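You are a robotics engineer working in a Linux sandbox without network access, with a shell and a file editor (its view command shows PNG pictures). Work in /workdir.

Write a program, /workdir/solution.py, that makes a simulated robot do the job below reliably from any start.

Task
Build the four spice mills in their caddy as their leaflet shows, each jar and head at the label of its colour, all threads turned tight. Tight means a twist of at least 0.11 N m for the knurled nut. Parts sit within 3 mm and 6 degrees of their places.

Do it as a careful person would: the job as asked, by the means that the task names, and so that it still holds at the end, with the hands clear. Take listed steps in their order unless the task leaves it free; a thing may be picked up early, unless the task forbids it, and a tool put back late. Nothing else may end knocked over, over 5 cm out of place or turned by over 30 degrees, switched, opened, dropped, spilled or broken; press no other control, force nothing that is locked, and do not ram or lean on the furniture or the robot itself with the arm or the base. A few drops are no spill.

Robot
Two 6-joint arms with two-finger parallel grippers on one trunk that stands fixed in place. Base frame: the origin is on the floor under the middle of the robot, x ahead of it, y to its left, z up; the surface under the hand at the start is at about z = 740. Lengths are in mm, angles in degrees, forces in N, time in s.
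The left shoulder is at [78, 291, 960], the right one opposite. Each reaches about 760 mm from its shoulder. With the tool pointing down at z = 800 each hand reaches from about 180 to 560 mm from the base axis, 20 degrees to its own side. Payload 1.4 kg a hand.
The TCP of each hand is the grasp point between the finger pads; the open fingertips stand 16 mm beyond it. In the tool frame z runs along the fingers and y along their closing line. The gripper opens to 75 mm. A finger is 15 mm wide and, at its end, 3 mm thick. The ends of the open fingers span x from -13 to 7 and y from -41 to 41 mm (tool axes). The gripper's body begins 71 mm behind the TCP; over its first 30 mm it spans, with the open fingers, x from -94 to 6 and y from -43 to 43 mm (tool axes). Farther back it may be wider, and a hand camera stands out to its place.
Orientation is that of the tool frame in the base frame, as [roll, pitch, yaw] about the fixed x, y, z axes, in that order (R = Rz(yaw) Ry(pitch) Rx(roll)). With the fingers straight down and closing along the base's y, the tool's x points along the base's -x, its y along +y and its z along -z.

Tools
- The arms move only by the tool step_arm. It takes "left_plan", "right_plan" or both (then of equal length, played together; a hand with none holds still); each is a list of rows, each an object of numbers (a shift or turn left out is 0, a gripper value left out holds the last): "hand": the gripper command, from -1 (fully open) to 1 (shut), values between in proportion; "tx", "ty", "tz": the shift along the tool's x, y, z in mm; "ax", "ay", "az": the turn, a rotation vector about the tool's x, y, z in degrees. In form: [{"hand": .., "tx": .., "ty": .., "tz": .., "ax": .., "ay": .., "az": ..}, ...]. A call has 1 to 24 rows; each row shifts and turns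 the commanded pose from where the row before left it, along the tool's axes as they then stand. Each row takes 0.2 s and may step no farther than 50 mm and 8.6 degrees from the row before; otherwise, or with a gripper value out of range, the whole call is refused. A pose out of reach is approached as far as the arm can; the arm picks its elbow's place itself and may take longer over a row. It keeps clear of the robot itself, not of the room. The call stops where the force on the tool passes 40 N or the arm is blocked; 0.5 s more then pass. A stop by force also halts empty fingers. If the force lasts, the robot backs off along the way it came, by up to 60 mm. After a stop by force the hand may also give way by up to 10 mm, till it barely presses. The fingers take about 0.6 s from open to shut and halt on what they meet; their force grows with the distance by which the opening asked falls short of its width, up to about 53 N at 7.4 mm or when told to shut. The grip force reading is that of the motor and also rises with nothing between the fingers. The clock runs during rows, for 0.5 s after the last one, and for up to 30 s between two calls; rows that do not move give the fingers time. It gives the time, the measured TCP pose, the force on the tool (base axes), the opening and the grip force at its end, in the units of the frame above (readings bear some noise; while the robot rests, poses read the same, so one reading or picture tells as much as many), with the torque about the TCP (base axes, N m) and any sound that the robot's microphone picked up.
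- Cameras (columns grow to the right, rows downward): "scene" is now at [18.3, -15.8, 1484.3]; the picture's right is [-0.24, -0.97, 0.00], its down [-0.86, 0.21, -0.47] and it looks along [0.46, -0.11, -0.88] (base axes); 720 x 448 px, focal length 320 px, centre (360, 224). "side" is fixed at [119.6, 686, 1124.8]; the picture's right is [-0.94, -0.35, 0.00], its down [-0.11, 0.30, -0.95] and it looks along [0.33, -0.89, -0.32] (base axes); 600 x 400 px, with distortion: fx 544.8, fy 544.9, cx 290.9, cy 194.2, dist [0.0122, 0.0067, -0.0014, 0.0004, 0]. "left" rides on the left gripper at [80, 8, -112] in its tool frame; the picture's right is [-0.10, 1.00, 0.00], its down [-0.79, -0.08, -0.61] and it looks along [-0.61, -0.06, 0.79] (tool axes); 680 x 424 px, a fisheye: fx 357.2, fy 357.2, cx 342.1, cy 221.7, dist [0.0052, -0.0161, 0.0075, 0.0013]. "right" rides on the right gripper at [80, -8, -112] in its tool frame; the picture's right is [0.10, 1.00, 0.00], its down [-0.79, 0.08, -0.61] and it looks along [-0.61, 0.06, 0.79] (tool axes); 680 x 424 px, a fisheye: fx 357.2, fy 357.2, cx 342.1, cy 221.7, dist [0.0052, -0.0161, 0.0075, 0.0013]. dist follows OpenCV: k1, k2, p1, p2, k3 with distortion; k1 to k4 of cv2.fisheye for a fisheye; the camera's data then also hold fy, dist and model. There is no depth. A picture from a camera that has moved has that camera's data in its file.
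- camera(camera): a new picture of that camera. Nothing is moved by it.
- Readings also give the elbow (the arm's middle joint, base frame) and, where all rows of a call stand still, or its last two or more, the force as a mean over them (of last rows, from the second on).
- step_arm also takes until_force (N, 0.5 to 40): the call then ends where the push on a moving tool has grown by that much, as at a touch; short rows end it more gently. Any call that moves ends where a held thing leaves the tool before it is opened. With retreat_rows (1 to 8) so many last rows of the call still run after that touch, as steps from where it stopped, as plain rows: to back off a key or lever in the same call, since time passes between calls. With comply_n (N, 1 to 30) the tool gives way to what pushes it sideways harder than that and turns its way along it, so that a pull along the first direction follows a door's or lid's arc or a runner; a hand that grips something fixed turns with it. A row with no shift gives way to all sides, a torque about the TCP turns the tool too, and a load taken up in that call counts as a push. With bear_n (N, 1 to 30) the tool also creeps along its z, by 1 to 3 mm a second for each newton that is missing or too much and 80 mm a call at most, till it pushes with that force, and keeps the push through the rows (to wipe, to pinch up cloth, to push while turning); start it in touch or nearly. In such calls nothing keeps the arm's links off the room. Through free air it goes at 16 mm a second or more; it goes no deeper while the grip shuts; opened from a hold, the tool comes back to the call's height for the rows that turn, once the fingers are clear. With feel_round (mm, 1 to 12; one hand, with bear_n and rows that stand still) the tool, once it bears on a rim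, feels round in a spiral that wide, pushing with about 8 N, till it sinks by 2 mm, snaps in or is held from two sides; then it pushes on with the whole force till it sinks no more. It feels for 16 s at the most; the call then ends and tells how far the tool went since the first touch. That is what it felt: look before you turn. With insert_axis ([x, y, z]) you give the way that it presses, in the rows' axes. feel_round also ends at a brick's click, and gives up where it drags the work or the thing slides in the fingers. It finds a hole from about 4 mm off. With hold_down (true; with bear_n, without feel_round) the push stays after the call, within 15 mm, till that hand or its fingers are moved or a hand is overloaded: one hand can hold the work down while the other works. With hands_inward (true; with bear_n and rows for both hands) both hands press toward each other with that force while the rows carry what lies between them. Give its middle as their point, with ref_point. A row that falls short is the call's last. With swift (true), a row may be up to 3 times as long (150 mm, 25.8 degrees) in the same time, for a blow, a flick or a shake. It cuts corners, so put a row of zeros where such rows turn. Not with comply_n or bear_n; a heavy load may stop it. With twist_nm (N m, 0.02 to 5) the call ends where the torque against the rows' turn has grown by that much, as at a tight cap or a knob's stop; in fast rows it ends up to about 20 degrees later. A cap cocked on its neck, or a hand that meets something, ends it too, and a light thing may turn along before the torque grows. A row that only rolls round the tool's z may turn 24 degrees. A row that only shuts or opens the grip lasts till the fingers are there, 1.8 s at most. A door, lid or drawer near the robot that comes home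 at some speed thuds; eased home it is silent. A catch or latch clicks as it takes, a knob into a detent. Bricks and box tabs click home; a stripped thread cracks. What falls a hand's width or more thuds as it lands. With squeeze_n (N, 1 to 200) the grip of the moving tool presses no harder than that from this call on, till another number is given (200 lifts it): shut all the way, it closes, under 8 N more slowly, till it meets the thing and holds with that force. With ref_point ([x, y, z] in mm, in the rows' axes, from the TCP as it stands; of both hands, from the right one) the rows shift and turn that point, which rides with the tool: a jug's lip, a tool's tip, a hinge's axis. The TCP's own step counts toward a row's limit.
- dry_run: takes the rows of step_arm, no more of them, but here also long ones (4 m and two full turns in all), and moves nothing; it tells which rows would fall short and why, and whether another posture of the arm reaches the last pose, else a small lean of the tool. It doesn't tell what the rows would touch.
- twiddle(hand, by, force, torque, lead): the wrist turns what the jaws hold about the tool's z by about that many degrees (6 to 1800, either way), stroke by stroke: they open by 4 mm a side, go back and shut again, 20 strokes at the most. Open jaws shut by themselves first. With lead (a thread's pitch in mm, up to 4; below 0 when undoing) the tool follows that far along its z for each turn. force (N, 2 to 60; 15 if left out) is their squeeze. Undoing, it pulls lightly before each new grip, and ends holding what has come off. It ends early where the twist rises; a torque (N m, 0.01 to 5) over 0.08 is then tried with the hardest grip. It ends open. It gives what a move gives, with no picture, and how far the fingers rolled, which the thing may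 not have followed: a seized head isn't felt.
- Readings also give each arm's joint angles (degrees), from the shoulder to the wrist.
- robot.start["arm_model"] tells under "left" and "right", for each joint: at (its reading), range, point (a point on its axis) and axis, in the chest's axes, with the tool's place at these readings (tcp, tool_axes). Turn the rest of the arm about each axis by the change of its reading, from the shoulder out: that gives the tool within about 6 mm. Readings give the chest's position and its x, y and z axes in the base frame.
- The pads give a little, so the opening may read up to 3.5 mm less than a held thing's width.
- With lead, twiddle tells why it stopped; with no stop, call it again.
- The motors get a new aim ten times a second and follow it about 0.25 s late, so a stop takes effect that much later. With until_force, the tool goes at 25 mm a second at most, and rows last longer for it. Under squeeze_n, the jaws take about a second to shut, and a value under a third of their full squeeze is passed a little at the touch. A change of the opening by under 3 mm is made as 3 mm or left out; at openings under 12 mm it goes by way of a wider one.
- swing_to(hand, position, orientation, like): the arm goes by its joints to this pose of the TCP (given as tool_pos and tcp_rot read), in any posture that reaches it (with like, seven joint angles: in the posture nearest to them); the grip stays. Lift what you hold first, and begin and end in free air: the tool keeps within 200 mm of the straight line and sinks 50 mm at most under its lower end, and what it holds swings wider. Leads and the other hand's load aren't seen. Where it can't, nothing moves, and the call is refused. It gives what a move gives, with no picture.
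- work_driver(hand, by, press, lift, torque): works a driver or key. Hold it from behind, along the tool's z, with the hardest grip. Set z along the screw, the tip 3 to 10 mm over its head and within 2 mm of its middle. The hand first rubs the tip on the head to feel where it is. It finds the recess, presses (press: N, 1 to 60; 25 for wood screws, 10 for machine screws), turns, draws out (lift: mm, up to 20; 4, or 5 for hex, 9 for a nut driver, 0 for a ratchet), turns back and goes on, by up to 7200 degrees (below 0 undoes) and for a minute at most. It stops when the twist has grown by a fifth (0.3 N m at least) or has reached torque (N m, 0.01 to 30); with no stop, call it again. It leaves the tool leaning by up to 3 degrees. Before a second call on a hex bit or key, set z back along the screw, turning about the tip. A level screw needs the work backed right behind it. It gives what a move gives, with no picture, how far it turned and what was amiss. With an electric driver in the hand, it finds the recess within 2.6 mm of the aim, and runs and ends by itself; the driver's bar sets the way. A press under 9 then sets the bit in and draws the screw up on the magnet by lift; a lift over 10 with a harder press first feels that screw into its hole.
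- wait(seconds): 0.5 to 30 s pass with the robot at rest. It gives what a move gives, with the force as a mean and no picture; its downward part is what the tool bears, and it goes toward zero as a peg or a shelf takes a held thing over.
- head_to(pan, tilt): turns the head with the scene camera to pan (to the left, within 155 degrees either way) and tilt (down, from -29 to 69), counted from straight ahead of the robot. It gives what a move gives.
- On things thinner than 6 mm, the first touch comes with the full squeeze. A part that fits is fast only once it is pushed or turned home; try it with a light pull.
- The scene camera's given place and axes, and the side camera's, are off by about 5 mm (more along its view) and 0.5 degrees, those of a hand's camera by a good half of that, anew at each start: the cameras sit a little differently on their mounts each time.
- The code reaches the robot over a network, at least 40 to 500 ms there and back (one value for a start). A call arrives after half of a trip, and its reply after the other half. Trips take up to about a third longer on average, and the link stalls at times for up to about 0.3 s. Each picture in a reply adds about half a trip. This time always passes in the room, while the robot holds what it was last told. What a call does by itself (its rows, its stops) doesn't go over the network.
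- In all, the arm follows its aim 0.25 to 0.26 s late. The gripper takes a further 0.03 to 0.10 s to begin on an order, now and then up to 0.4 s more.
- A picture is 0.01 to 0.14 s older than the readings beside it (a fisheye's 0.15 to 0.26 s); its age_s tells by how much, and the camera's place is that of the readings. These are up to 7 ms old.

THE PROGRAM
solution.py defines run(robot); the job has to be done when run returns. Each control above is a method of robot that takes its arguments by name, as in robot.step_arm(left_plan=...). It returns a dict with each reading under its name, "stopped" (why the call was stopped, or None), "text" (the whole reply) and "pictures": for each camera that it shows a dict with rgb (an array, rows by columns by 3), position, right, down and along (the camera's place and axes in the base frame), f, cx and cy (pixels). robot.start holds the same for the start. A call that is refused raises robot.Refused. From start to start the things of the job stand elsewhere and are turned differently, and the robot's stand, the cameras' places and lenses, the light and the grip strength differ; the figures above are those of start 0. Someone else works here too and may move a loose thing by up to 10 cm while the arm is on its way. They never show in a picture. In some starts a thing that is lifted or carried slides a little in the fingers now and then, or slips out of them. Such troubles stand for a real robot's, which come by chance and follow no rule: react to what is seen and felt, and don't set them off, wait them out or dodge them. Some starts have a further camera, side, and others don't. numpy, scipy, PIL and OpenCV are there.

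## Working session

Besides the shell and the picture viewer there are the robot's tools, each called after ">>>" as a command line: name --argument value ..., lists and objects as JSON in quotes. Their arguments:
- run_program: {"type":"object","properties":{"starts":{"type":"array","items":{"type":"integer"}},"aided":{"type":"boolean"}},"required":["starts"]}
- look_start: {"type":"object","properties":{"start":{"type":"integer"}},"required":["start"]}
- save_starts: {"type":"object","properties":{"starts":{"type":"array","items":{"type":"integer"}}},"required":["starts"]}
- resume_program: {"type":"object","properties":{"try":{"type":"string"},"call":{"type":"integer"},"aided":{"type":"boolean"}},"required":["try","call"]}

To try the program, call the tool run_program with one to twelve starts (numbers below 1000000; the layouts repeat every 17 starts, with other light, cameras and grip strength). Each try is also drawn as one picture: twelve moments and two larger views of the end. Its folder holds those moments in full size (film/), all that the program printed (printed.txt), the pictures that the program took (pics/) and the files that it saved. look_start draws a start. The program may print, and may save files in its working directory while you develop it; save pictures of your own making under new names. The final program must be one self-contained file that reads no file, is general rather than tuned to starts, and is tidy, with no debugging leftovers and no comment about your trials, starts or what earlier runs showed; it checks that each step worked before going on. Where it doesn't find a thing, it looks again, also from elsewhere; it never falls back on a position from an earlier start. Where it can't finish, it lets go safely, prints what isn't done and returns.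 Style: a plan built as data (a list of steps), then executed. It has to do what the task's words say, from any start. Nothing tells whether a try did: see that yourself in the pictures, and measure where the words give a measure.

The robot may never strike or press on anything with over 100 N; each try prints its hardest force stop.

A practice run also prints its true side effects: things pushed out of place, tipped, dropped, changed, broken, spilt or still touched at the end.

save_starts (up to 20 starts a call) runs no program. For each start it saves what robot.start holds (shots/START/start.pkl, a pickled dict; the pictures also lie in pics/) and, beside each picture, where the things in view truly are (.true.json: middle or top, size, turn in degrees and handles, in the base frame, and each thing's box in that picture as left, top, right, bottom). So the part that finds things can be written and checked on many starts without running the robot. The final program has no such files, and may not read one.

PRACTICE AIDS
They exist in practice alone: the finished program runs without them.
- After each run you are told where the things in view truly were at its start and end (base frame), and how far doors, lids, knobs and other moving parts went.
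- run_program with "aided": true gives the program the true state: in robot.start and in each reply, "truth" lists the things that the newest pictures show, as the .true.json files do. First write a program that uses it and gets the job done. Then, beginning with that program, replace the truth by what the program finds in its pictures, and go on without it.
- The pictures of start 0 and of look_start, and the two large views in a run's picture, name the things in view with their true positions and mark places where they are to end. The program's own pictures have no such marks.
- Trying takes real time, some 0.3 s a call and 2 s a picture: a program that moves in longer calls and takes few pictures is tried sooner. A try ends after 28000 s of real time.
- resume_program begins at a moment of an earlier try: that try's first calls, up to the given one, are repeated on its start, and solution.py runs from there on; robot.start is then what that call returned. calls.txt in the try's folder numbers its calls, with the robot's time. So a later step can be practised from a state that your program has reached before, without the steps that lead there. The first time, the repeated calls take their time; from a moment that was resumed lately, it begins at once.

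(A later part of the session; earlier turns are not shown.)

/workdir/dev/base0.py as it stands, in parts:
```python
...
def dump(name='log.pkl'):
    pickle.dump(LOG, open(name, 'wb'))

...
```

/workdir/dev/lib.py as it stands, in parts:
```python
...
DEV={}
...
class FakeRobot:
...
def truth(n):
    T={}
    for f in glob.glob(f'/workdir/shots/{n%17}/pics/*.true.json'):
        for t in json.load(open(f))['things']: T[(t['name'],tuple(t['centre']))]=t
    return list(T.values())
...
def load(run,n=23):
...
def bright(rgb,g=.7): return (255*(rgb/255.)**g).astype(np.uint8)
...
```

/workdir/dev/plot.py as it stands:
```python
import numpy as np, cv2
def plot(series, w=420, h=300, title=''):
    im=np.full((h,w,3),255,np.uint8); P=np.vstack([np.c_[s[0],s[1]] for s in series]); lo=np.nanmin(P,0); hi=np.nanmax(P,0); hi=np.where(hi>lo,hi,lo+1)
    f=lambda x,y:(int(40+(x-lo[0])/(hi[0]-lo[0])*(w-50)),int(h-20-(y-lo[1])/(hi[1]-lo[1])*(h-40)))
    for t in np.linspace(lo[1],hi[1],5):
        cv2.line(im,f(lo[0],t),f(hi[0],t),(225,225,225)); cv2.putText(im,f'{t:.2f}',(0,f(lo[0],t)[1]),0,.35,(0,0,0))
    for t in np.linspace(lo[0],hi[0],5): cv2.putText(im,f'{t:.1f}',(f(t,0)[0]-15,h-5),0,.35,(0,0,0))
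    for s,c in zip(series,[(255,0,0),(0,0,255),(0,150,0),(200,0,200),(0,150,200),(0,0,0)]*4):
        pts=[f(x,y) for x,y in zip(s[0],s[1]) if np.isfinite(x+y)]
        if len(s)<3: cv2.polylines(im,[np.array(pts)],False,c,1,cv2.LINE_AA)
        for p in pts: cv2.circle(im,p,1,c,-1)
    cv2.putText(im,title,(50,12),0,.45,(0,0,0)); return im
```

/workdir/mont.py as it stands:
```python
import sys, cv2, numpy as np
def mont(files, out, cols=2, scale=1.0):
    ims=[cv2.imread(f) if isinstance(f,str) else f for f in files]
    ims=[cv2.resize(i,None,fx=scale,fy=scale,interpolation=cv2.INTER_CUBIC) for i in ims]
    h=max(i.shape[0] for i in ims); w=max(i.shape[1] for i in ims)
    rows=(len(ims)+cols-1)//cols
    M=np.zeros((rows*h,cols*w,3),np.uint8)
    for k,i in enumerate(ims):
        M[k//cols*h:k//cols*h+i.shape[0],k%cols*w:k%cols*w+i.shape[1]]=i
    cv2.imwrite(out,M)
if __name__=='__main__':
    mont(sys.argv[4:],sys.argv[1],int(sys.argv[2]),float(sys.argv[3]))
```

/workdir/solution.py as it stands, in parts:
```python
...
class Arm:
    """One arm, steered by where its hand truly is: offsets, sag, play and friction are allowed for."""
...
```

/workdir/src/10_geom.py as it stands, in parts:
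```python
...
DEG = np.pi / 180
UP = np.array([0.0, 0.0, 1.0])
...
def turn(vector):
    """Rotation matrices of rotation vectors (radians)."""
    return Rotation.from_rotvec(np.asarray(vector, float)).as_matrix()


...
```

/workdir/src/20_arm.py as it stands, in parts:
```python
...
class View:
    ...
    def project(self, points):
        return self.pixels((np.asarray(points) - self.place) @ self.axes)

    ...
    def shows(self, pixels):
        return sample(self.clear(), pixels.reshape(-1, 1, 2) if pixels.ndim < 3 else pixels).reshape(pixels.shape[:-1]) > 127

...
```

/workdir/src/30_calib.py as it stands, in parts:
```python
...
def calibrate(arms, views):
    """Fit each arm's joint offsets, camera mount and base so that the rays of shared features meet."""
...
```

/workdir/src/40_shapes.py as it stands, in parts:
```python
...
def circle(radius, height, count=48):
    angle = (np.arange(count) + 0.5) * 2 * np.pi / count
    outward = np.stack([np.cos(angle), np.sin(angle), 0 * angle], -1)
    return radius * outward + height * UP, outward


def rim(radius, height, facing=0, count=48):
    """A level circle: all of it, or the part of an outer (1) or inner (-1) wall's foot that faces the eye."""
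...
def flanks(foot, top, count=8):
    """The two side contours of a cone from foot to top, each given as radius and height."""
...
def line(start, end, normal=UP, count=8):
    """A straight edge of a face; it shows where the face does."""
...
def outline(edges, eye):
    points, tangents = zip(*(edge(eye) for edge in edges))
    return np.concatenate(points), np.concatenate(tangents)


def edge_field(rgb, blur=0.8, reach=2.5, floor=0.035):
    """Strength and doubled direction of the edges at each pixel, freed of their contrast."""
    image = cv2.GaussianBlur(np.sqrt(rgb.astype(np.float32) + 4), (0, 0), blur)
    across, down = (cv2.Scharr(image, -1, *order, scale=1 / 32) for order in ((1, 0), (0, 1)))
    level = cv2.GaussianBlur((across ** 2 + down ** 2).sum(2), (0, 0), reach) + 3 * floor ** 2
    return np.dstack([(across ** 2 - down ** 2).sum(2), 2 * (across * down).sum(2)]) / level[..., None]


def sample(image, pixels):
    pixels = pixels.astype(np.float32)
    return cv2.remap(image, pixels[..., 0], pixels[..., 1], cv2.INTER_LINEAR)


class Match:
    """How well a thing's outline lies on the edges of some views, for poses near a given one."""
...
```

View /workdir/v/a.png

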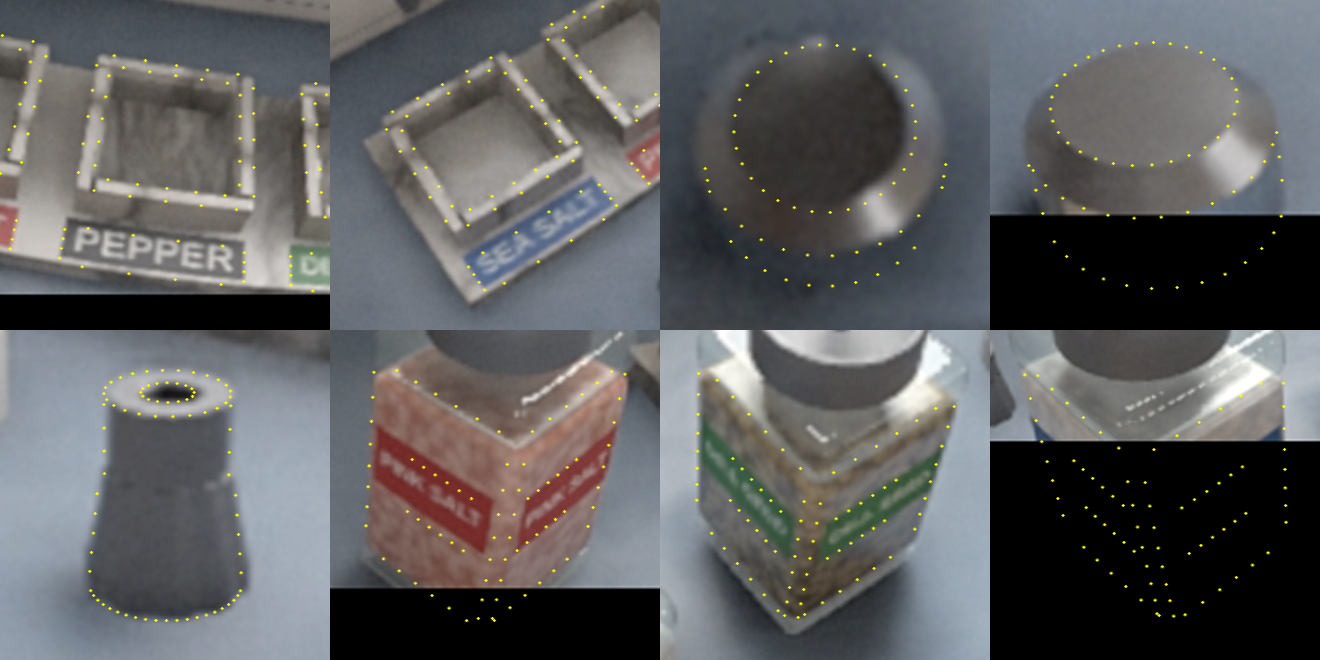

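```bash
cd /workdir/dev && cat > d5.py <<'EOF'
from lib import *
V,arms=load('009_start0'); W=V[:32]+V[39:47]
P,D=pickle.load(open('/workdir/v/P.pkl','rb'))
J=[np.r_[p[:2],739,y] for p,y in zip(P['jar'],(19,29,94,-5))]
ims=[]
def face(v,p,R,off,w=32,z0=-5,z1=125,s=4):
    Y,Z=np.meshgrid(np.arange(-w,w,1/s),np.arange(z1,z0,-1/s))
    im=bright(cv2.remap(v.rgb,*np.moveaxis(v.project(p+np.dstack([0*Y+off,Y,Z])@R.T).astype(np.float32),-1,0),cv2.INTER_CUBIC))
    for y in range(-30,31,10):
        for z in range(0,121,10): cv2.circle(im,(int((y+w)*s),int((z1-z)*s)),1+(z%50==0),(255,255,0),-1)
    return im[...,::-1]
for k,j in ((44,1),(42,3),(44,2)):
    v=V[k]; p=J[j][:3]; Rs=[turn(UP*(J[j][3]+90*i)*DEG) for i in range(4)]; R=max(Rs,key=lambda R:R[:,0]@(v.place-p)); ims.append(face(v,p,R,22.5))
for k,j in ((42,3),(44,1)):
    v=V[k]; p=J[j][:3]; d=v.place-p; ims.append(face(v,p,turn(UP*np.arctan2(d[1],d[0])),0))
mont(ims,'/workdir/v/a.png',5)
EOF
python d5.py
```

```text
(no output)
```

View /workdir/v/a.png

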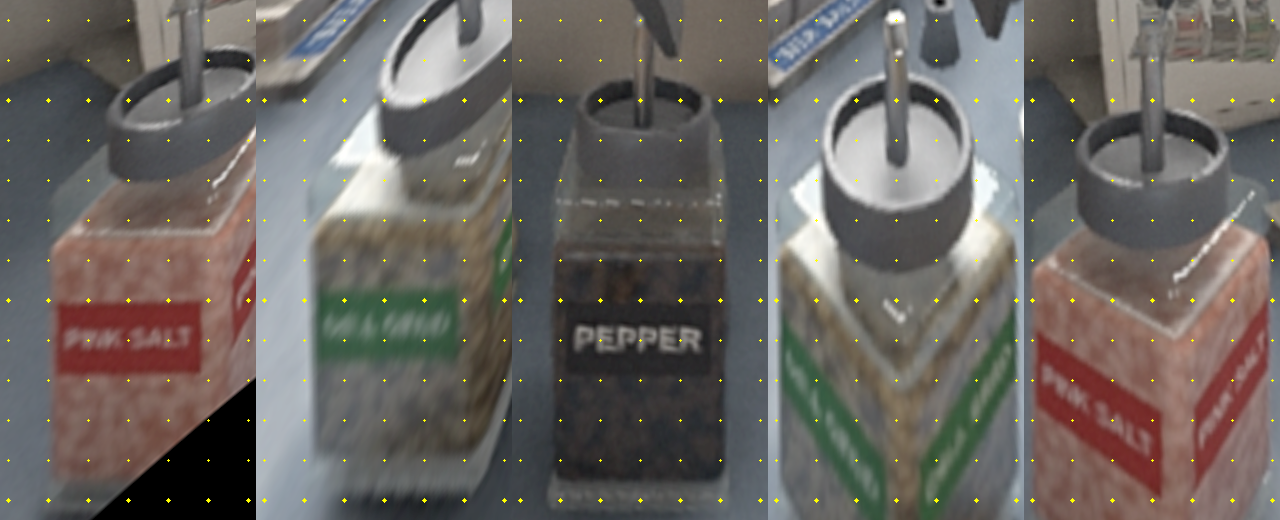

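```bash
cd /workdir
cat > src/45_find.py <<'EOF'


# ---------------------------------------------------------------- the things of the job

TABLE = 740.0
AREA = (200, 800, -620, 380)
POCKETS = 78.0 * np.array([1.5, 0.5, -0.5, -1.5])
COLOURS = {"blue": (40, 80, 160), "red": (165, 45, 45), "black": (50, 50, 50), "green": (50, 125, 65)}


def about_z(angle):
    return turn(np.multiply.outer(angle, UP))


def rectangle(x, y, half_x, half_y, height):
    corners = [(x + a * half_x, y + b * half_y, height) for a, b in ((1, 1), (-1, 1), (-1, -1), (1, -1))]
    return [line(corners[k - 1], corners[k], count=5) for k in range(4)]


def jar_face(axes):
    edges = [((22.5, -18, z), (22.5, 18, z)) for z in (31.5, 49.5)]
    edges += [((22.5, y, 32), (22.5, y, 49)) for y in (-18, 18)] + [((21, y, 8), (21, y, 62)) for y in (-21, 21)]
    return [line(axes @ start, axes @ end, axes[:, 0], 6) for start, end in edges]


COLLAR = [rim(18.8, 91.3), rim(16.3, 91.3), rim(18.8, 79, 1), flanks((18.8, 79), (18.8, 91), 4), flanks((2.7, 96), (2.7, 118))]
OUTLINES = {
    "jar": COLLAR + [edge for k in range(4) for edge in jar_face(about_z(k * np.pi / 2))],
    "ring": [rim(15.2, 17), rim(11.2, 17), rim(15.2, 0, 1), flanks((15.2, 0), (15.2, 17), 5)],
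    "cone": [rim(7.3, 26, count=24), rim(3.2, 26, count=16), rim(9.8, 0, 1, 32),
             flanks((9.9, 0), (7.8, 15), 5), flanks((7.3, 16), (7.3, 26), 4)],
    "head": [rim(22.5, 30, count=64), rim(3, 30, count=16), rim(22.6, 0, 1, 64), flanks((22.7, 0), (22.7, 29))],
    "nut": [rim(7.6, 14, count=32), rim(11, 10.5, count=32), rim(11, 0, 1, 32), flanks((11, 0), (11, 10.5), 3)],
    "caddy": [edge for y in POCKETS for edge in rectangle(0, y, 24.5, 24.5, 28.7) + rectangle(0, y, 29.5, 29.5, 28.7)
              + rectangle(-42.8, y, 7.5, 30.8, 11.5)],
}
SIZES = {"jar": (31, 119.5), "ring": (15, 17), "cone": (10, 26), "head": (23, 30), "nut": (11, 14)}
TOPS = {"jar": (91.3, [18.8, 16.3]), "ring": (17, [15.2, 11.2]), "cone": (26, [7.3, 3.2]), "head": (30, [22.5]), "nut": (12.5, [7.6, 11])}


class Thing:
    def __init__(self, kind, place, yaw=0.0, score=0.0):
        self.kind, self.place, self.yaw, self.score, self.colour = kind, np.array(place, float), yaw, score, None

    def __str__(self):
        return f"{self.colour} {self.kind}" if self.colour else self.kind


def lattice(*axes):
    return np.stack(np.meshgrid(*axes, indexing="ij"), -1).reshape(-1, len(axes))


def span(half, step):
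    return np.arange(-int(half / step), int(half / step) + 1) * step


def nearby(views, place, reach=430):
    return [view for view in views if np.linalg.norm(view.place - place) < reach]


def refine(thing, views, sideways=3.0, upward=0.0, edges=None):
    """Move and turn a standing thing to where its outline fits best."""
    edges = edges or OUTLINES[thing.kind]
    turning = {"jar": 3.0, "caddy": 1.0}.get(thing.kind, 0.0) * DEG * (edges is not COLLAR)
    for reach, rise, step in ((sideways, upward, 1.0), (0.75, min(upward, 0.75), 0.25)):
        match = Match(edges, views, thing.place, about_z(thing.yaw))
        places = thing.place + lattice(span(reach, step), span(reach, step), span(rise, step))
        thing.place = places[match(places, about_z(thing.yaw)).argmax()]
        yaws = thing.yaw + span(1, 0.1) * turning
        scores = match(np.tile(thing.place, (len(yaws), 1)), about_z(yaws))
        thing.yaw, thing.score = yaws[scores.argmax()], scores.max()
    return thing


def jar_yaw(jar, views):
    yaws = np.arange(-45, 45, 2.0) * DEG
    scores = [Match(OUTLINES["jar"][len(COLLAR):], views, jar.place, about_z(yaw))(jar.place[None], about_z(yaw))[0] for yaw in yaws]
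    return yaws[np.argmax(scores)]


def level_field(views, height, area, cell):
    """The edges of all views, laid on one level and averaged."""
    cells = np.dstack(np.meshgrid(np.arange(*area[:2], cell), np.arange(*area[2:], cell), [height], indexing="ij"))
    total, count = 0, 0
    for view in views:
        pixels = view.project(cells)
        near = np.linalg.norm(cells - view.place, axis=-1) < 450
        seen = cv2.erode((view.shows(pixels) & near).astype(np.uint8), np.ones((5, 5)))
        total, count = total + edge_field(sample(view.rgb, pixels), 0.8, 3.0, 0.05) * seen[..., None], count + seen
    return cells, total / (count[..., None] + 2.0).astype(np.float32)


def correlate(field, points, tangents, cell):
    """Support, at each cell, of level edges about that cell."""
    half = int(np.abs(points[:, :2]).max() / cell) + 4
    kernel = np.zeros((2 * half + 1, 2 * half + 1, 2), np.float32)
    y, x = tangents[:, :2].T
    np.add.at(kernel, tuple((points[:, :2] / cell + half).round().astype(int).T), np.stack([y * y - x * x, -2 * x * y], -1))
    kernel = cv2.GaussianBlur(kernel, (0, 0), 0.7) / len(points)
    return sum(cv2.filter2D(field[..., k], -1, kernel[..., k], borderType=cv2.BORDER_CONSTANT) for k in (0, 1))


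def candidates(kind, views, area=AREA, count=10, upward=0.0, cell=1.25):
    """The likeliest standing things of a kind, the best first."""
    height, radii = TOPS[kind]
    cells, field = level_field(views, TABLE + height, area, cell)
    support = correlate(field, *outline([rim(radius, 0, count=120) for radius in radii], UP), cell)
    peaks = np.argwhere(support == ndimage.maximum_filter(support, 15))
    found = []
    for row, column in peaks[np.argsort(-support[tuple(peaks.T)])[:count]]:
        thing = Thing(kind, cells[row, column] - height * UP)
        near = nearby(views, thing.place)
        if kind == "jar":
            thing.yaw = jar_yaw(refine(thing, near, 3, upward, COLLAR), near)
        found.append(refine(thing, near, 3, upward))
    return sorted(found, key=lambda thing: -thing.score)


def find_caddy(views, upward=0.0, cell=1.5):
    cells, field = level_field(views, TABLE + 28.7, AREA, cell)
    points, tangents = outline(OUTLINES["caddy"], 1000 * UP)
    rims = points[:, 2] > 20
    best = []
    for yaw in span(90, 1.5) * DEG:
        support = correlate(field, points[rims] @ about_z(yaw).T, tangents[rims] @ about_z(yaw).T, cell)
        best.append(Thing("caddy", cells.reshape(-1, 3)[support.argmax()] - 28.7 * UP, yaw, support.max()))
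    caddy = max(best, key=lambda thing: thing.score)
    return refine(caddy, nearby(views, caddy.place), 4, upward)
EOF
cd dev && cat > f1.py <<'EOF'
from lib import *
for n in map(int,sys.argv[1:]):
    V,arms=load(f'008_start{n}'); T=truth(n); t0=time.time()
    c=find_caddy(V,6); print('START',n,'caddy',c.place,round(c.yaw/DEG,1),round(c.score,2),round(time.time()-t0))
    for kind in TOPS:
        t0=time.time(); F=candidates(kind,V,upward=6 ,count=8); out=[]
        for f in F:
            d=[np.hypot(*(f.place[:2]-t['centre'][:2])) for t in T if t['name'].endswith(kind)]+[99]
            out.append(f"{'*' if min(d)<25 else ''}{f.score:.2f}/{f.place[2]-740:.0f}")
        print('  ',kind,' '.join(out),round(time.time()-t0))
EOF
(python f1.py 0 3 4 8 > /tmp/a.txt 2>&1 &  python f1.py 9 10 11 12 15 > /tmp/b.txt 2>&1; wait; cat /tmp/a.txt /tmp/b.txt)
```

```text
START 0 caddy [ 463.25 -177.    739.75] 0.0 1.64 3
   jar *1.18/-1 *1.17/0 *1.08/0 *1.06/-2 0.57/-7 0.41/-5 0.37/-1 0.22/4 4
   ring *1.77/0 *1.71/0 *1.68/1 *1.67/1 0.72/-4 0.58/-5 0.52/-4 0.43/-6 2
   cone *1.33/-1 *1.30/-1 *1.28/-1 *1.23/-0 0.51/3 0.47/2 0.41/2 0.30/2 1
   head *1.71/-2 *1.60/0 *1.54/-1 *1.50/0 0.64/1 0.63/1 0.58/-7 0.42/0 2
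   nut 1.37/-2 1.34/-1 1.30/7 1.28/-2 1.26/7 1.18/1 1.17/7 1.06/7 1
START 3 caddy [ 569.25 -177.75  735.5 ] 0.0 1.32 3
   jar *1.22/-5 *1.06/-5 *0.78/-6 *0.54/-5 0.34/2 0.33/1 0.31/0 0.29/-2 5
   ring *1.73/-4 *1.34/-3 *1.10/-4 *0.62/-3 0.50/-1 0.47/-1 0.46/2 0.44/-4 2
   cone *1.31/-5 *1.30/-4 0.61/0 0.52/-2 0.49/-1 0.48/-2 0.37/-1 0.37/-0 1
   head *1.69/-4 *1.29/-3 *1.28/-4 0.55/-4 0.53/-4 0.52/1 0.44/-1 0.39/-5 1
   nut 1.44/-6 1.34/-5 1.33/2 1.31/-5 1.01/-1 0.88/-1 0.57/-0 0.46/2 1
START 4 caddy [416.75 -31.75 739.5 ] -0.5 1.62 3
   jar *1.20/-1 *1.17/0 *1.08/-2 *1.00/-3 0.34/-6 0.34/0 0.29/-2 0.27/-7 4
   ring *1.84/0 *1.81/1 *1.77/1 *1.77/-1 0.66/0 0.61/-4 0.42/2 0.41/0 1
   cone *1.43/1 *1.36/-1 *1.35/1 *1.29/-0 0.50/1 0.49/2 0.45/-0 0.31/2 1
   head *1.74/-0 *1.71/-0 *1.53/-2 *1.39/-3 0.51/-6 0.46/-2 0.46/-6 0.44/-1 1
   nut 1.48/-3 1.33/1 1.23/6 1.20/6 1.17/7 1.12/7 0.56/1 0.48/-3 1
START 8 caddy [419.25 -74.   739.  ] 0.5 1.38 3
   jar *1.16/-1 *1.13/-3 *0.98/-1 *0.84/-4 0.36/-2 0.35/2 0.35/-0 0.34/-1 4
   ring *1.77/0 *1.74/-1 *1.73/1 *1.66/-0 0.63/-5 0.52/-5 0.45/-0 0.44/-4 1
   cone *1.38/-1 *1.24/-1 *1.07/-4 *1.05/-4 0.45/1 0.35/0 0.34/-6 0.31/0 1
   head *1.79/0 *1.77/0 *1.58/-3 *1.53/-1 0.64/-1 0.64/0 0.52/-3 0.52/0 1
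   nut 1.26/-2 1.21/-0 1.16/7 1.12/7 1.09/0 1.08/6 1.02/6 0.63/0 1
START 9 caddy [ 470.25 -229.25  741.25] -0.2 1.49 3
   jar *1.17/0 *1.10/-1 *1.05/2 *0.92/-2 0.47/4 0.43/-2 0.28/4 0.26/2 4
   ring *1.82/3 *1.80/2 *1.74/2 *1.73/2 0.56/-6 0.53/-5 0.45/-4 0.44/-2 2
   cone *1.41/0 *1.29/2 *1.27/2 0.52/3 0.44/6 0.41/2 0.38/1 0.33/1 1
   head *1.85/1 *1.74/2 *1.53/-0 *1.48/1 0.63/-2 0.53/-0 0.47/0 0.47/-0 2
   nut 1.28/2 1.19/0 1.13/1 1.11/7 1.09/7 0.86/4 0.82/6 0.62/3 1
START 10 caddy [ 565.5 -172.5  733.5] 0.6 0.84 3
   jar *1.15/-5 *1.06/-6 *0.97/-5 *0.87/-4 0.32/-4 0.31/-4 0.31/0 0.28/-4 4
   ring *1.95/-4 *1.83/-6 *1.32/-3 *1.10/-3 0.64/1 0.61/-7 0.57/-6 0.45/2 2
   cone 0.63/-1 0.53/-2 *0.48/-3 0.47/-2 0.41/-2 0.40/0 0.37/-7 0.33/-2 1
   head *1.64/-6 *1.36/-6 0.56/-2 0.53/-6 0.49/-0 0.46/-5 0.44/-2 0.41/3 1
   nut 1.41/-6 1.26/-5 1.18/-4 1.12/3 1.05/0 1.00/-4 0.96/-1 0.69/-4 1
START 11 caddy [521.25 -78.   734.25] -0.9 1.31 3
   jar *1.17/-5 *1.16/-6 *1.05/-5 *0.99/-6 0.37/-7 0.34/1 0.33/-5 0.26/0 3
   ring *1.85/-4 *1.84/-4 *1.83/-3 *1.03/-4 0.51/2 0.44/4 0.42/-2 0.40/5 1
   cone *1.31/-3 *1.27/-6 *1.11/-4 0.58/-1 0.54/-2 0.47/-4 0.46/-2 0.34/-1 1
   head *1.03/-3 *1.03/-5 0.65/-1 0.52/-5 0.50/1 0.48/-4 0.46/-5 0.45/-3 1
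   nut 1.34/-4 1.23/-6 1.12/2 1.07/4 1.05/4 0.99/-0 0.65/-5 0.47/-2 1
START 12 caddy [ 465.25 -232.    743.25] -0.7 1.31 3
   jar *1.14/4 *1.10/1 *1.09/0 *1.05/2 0.53/-3 0.47/8 0.41/2 0.24/-4 4
   ring *1.86/4 *1.84/3 *1.83/4 *1.78/4 0.86/-4 0.85/-2 0.68/-4 0.47/-4 1
   cone *1.27/3 *1.17/2 *1.06/1 *0.94/1 0.54/-3 0.44/-7 0.36/1 0.29/2 1
   head *1.66/4 *1.45/3 *1.40/1 *1.39/2 0.65/-7 0.53/3 0.53/4 0.50/2 1
   nut 1.28/0 1.27/1 1.22/4 1.17/3 0.94/7 0.87/6 0.65/5 0.57/4 1
START 15 caddy [ 567.   -136.25  738.75] -1.0 1.59 2
   jar *1.17/-0 *1.11/-2 *1.08/-0 *0.93/-4 0.43/-4 0.39/4 0.33/2 0.27/-1 3
   ring *1.77/-1 *1.74/-3 *1.73/-1 *1.73/0 0.55/-5 0.51/-2 0.44/-0 0.42/1 1
   cone *1.28/-0 *1.27/-3 *1.24/-2 *0.92/-3 0.63/3 0.56/-0 0.55/3 0.54/1 1
   head *1.82/-1 *1.70/-3 *1.65/-1 0.66/-1 0.61/-7 0.52/-2 0.41/3 0.34/5 1
   nut 1.60/-3 1.34/6 1.33/-1 1.33/7 1.31/-0 1.24/5 1.16/3 0.61/0 1
```

```bash
cd /workdir/dev && cat > f2.py <<'EOF'
from lib import *
import warnings; warnings.simplefilter('ignore')
ims=[]
for n in map(int,sys.argv[1:]):
    f=f'/workdir/runs/008_start{n}/pts.pkl'
    if not os.path.exists(f):
        V,arms=load(f'008_start{n}'); arms={s:Arm(FakeRobot(n),s) for s in ('left','right')}; calibrate(arms,V)
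        pickle.dump(DEV['points'][np.abs(DEV['error'])<.5],open(f,'wb'))
    P=pickle.load(open(f,'rb')); V,arms=load(f'008_start{n}'); c=find_caddy(V,6)
    Q=P-c.place; m=(Q[:,2]>50)&(np.abs(Q[:,1])<200)&(Q[:,0]>30)&(Q[:,0]<300); Q=Q[m]
    A=np.c_[np.ones(len(Q)),Q[:,1:]]; w=np.ones(len(Q))
    for s in (30,10,5,3,2,2):
        k=np.linalg.lstsq(A*w[:,None],Q[:,0]*w,rcond=None)[0]; r=Q[:,0]-A@k; w=1/(1+(r/s)**2)
    I=Q[np.abs(r)<3]; print(n,c.place,len(I),k,np.percentile(I[:,1],[.5,99.5]),np.percentile(I[:,2],[99.5]))
    X,Y=np.meshgrid(np.arange(820,200,-1.45),np.arange(380,-600,-1.45),indexing='ij'); L=[]
    for v in V:
        uv=v.project(np.dstack([X,Y,0*X+c.place[2]+8])); im=sample(v.rgb,uv).astype(np.float32); im[~v.shows(uv)]=np.nan; L.append(im)
    M=bright(np.nan_to_num(np.nanmedian(L,0)))
    px=lambda p:(int((380-p[1])/1.45),int((820-p[0])/1.45))
    for p in P[(P[:,2]>790)]: cv2.circle(M,px(p),0,(255,0,255),-1)
    for t in truth(n): cv2.putText(M,t['name'].split()[-1][0],px(t['centre']),0,.45,(255,255,0))
    ims.append(M[...,::-1])
mont(ims,'/workdir/v/a.png',2)
EOF
python f2.py 3 10 11 15
```

```text
3 [ 569.25 -177.75  735.5 ] 2637 [96.5  -0.    0.29] [-186.53  196.46] [255.24]
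10 [ 565.5 -172.5  733.5] 2737 [92.52  0.04  0.29] [-189.05  138.72] [281.45]
11 [521.25 -78.   734.25] 2940 [94.87  0.02  0.29] [-194.18  194.68] [270.74]
15 [ 567.   -136.25  738.75] 2986 [94.21  0.02  0.28] [-189.29  193.98] [256.99]
```

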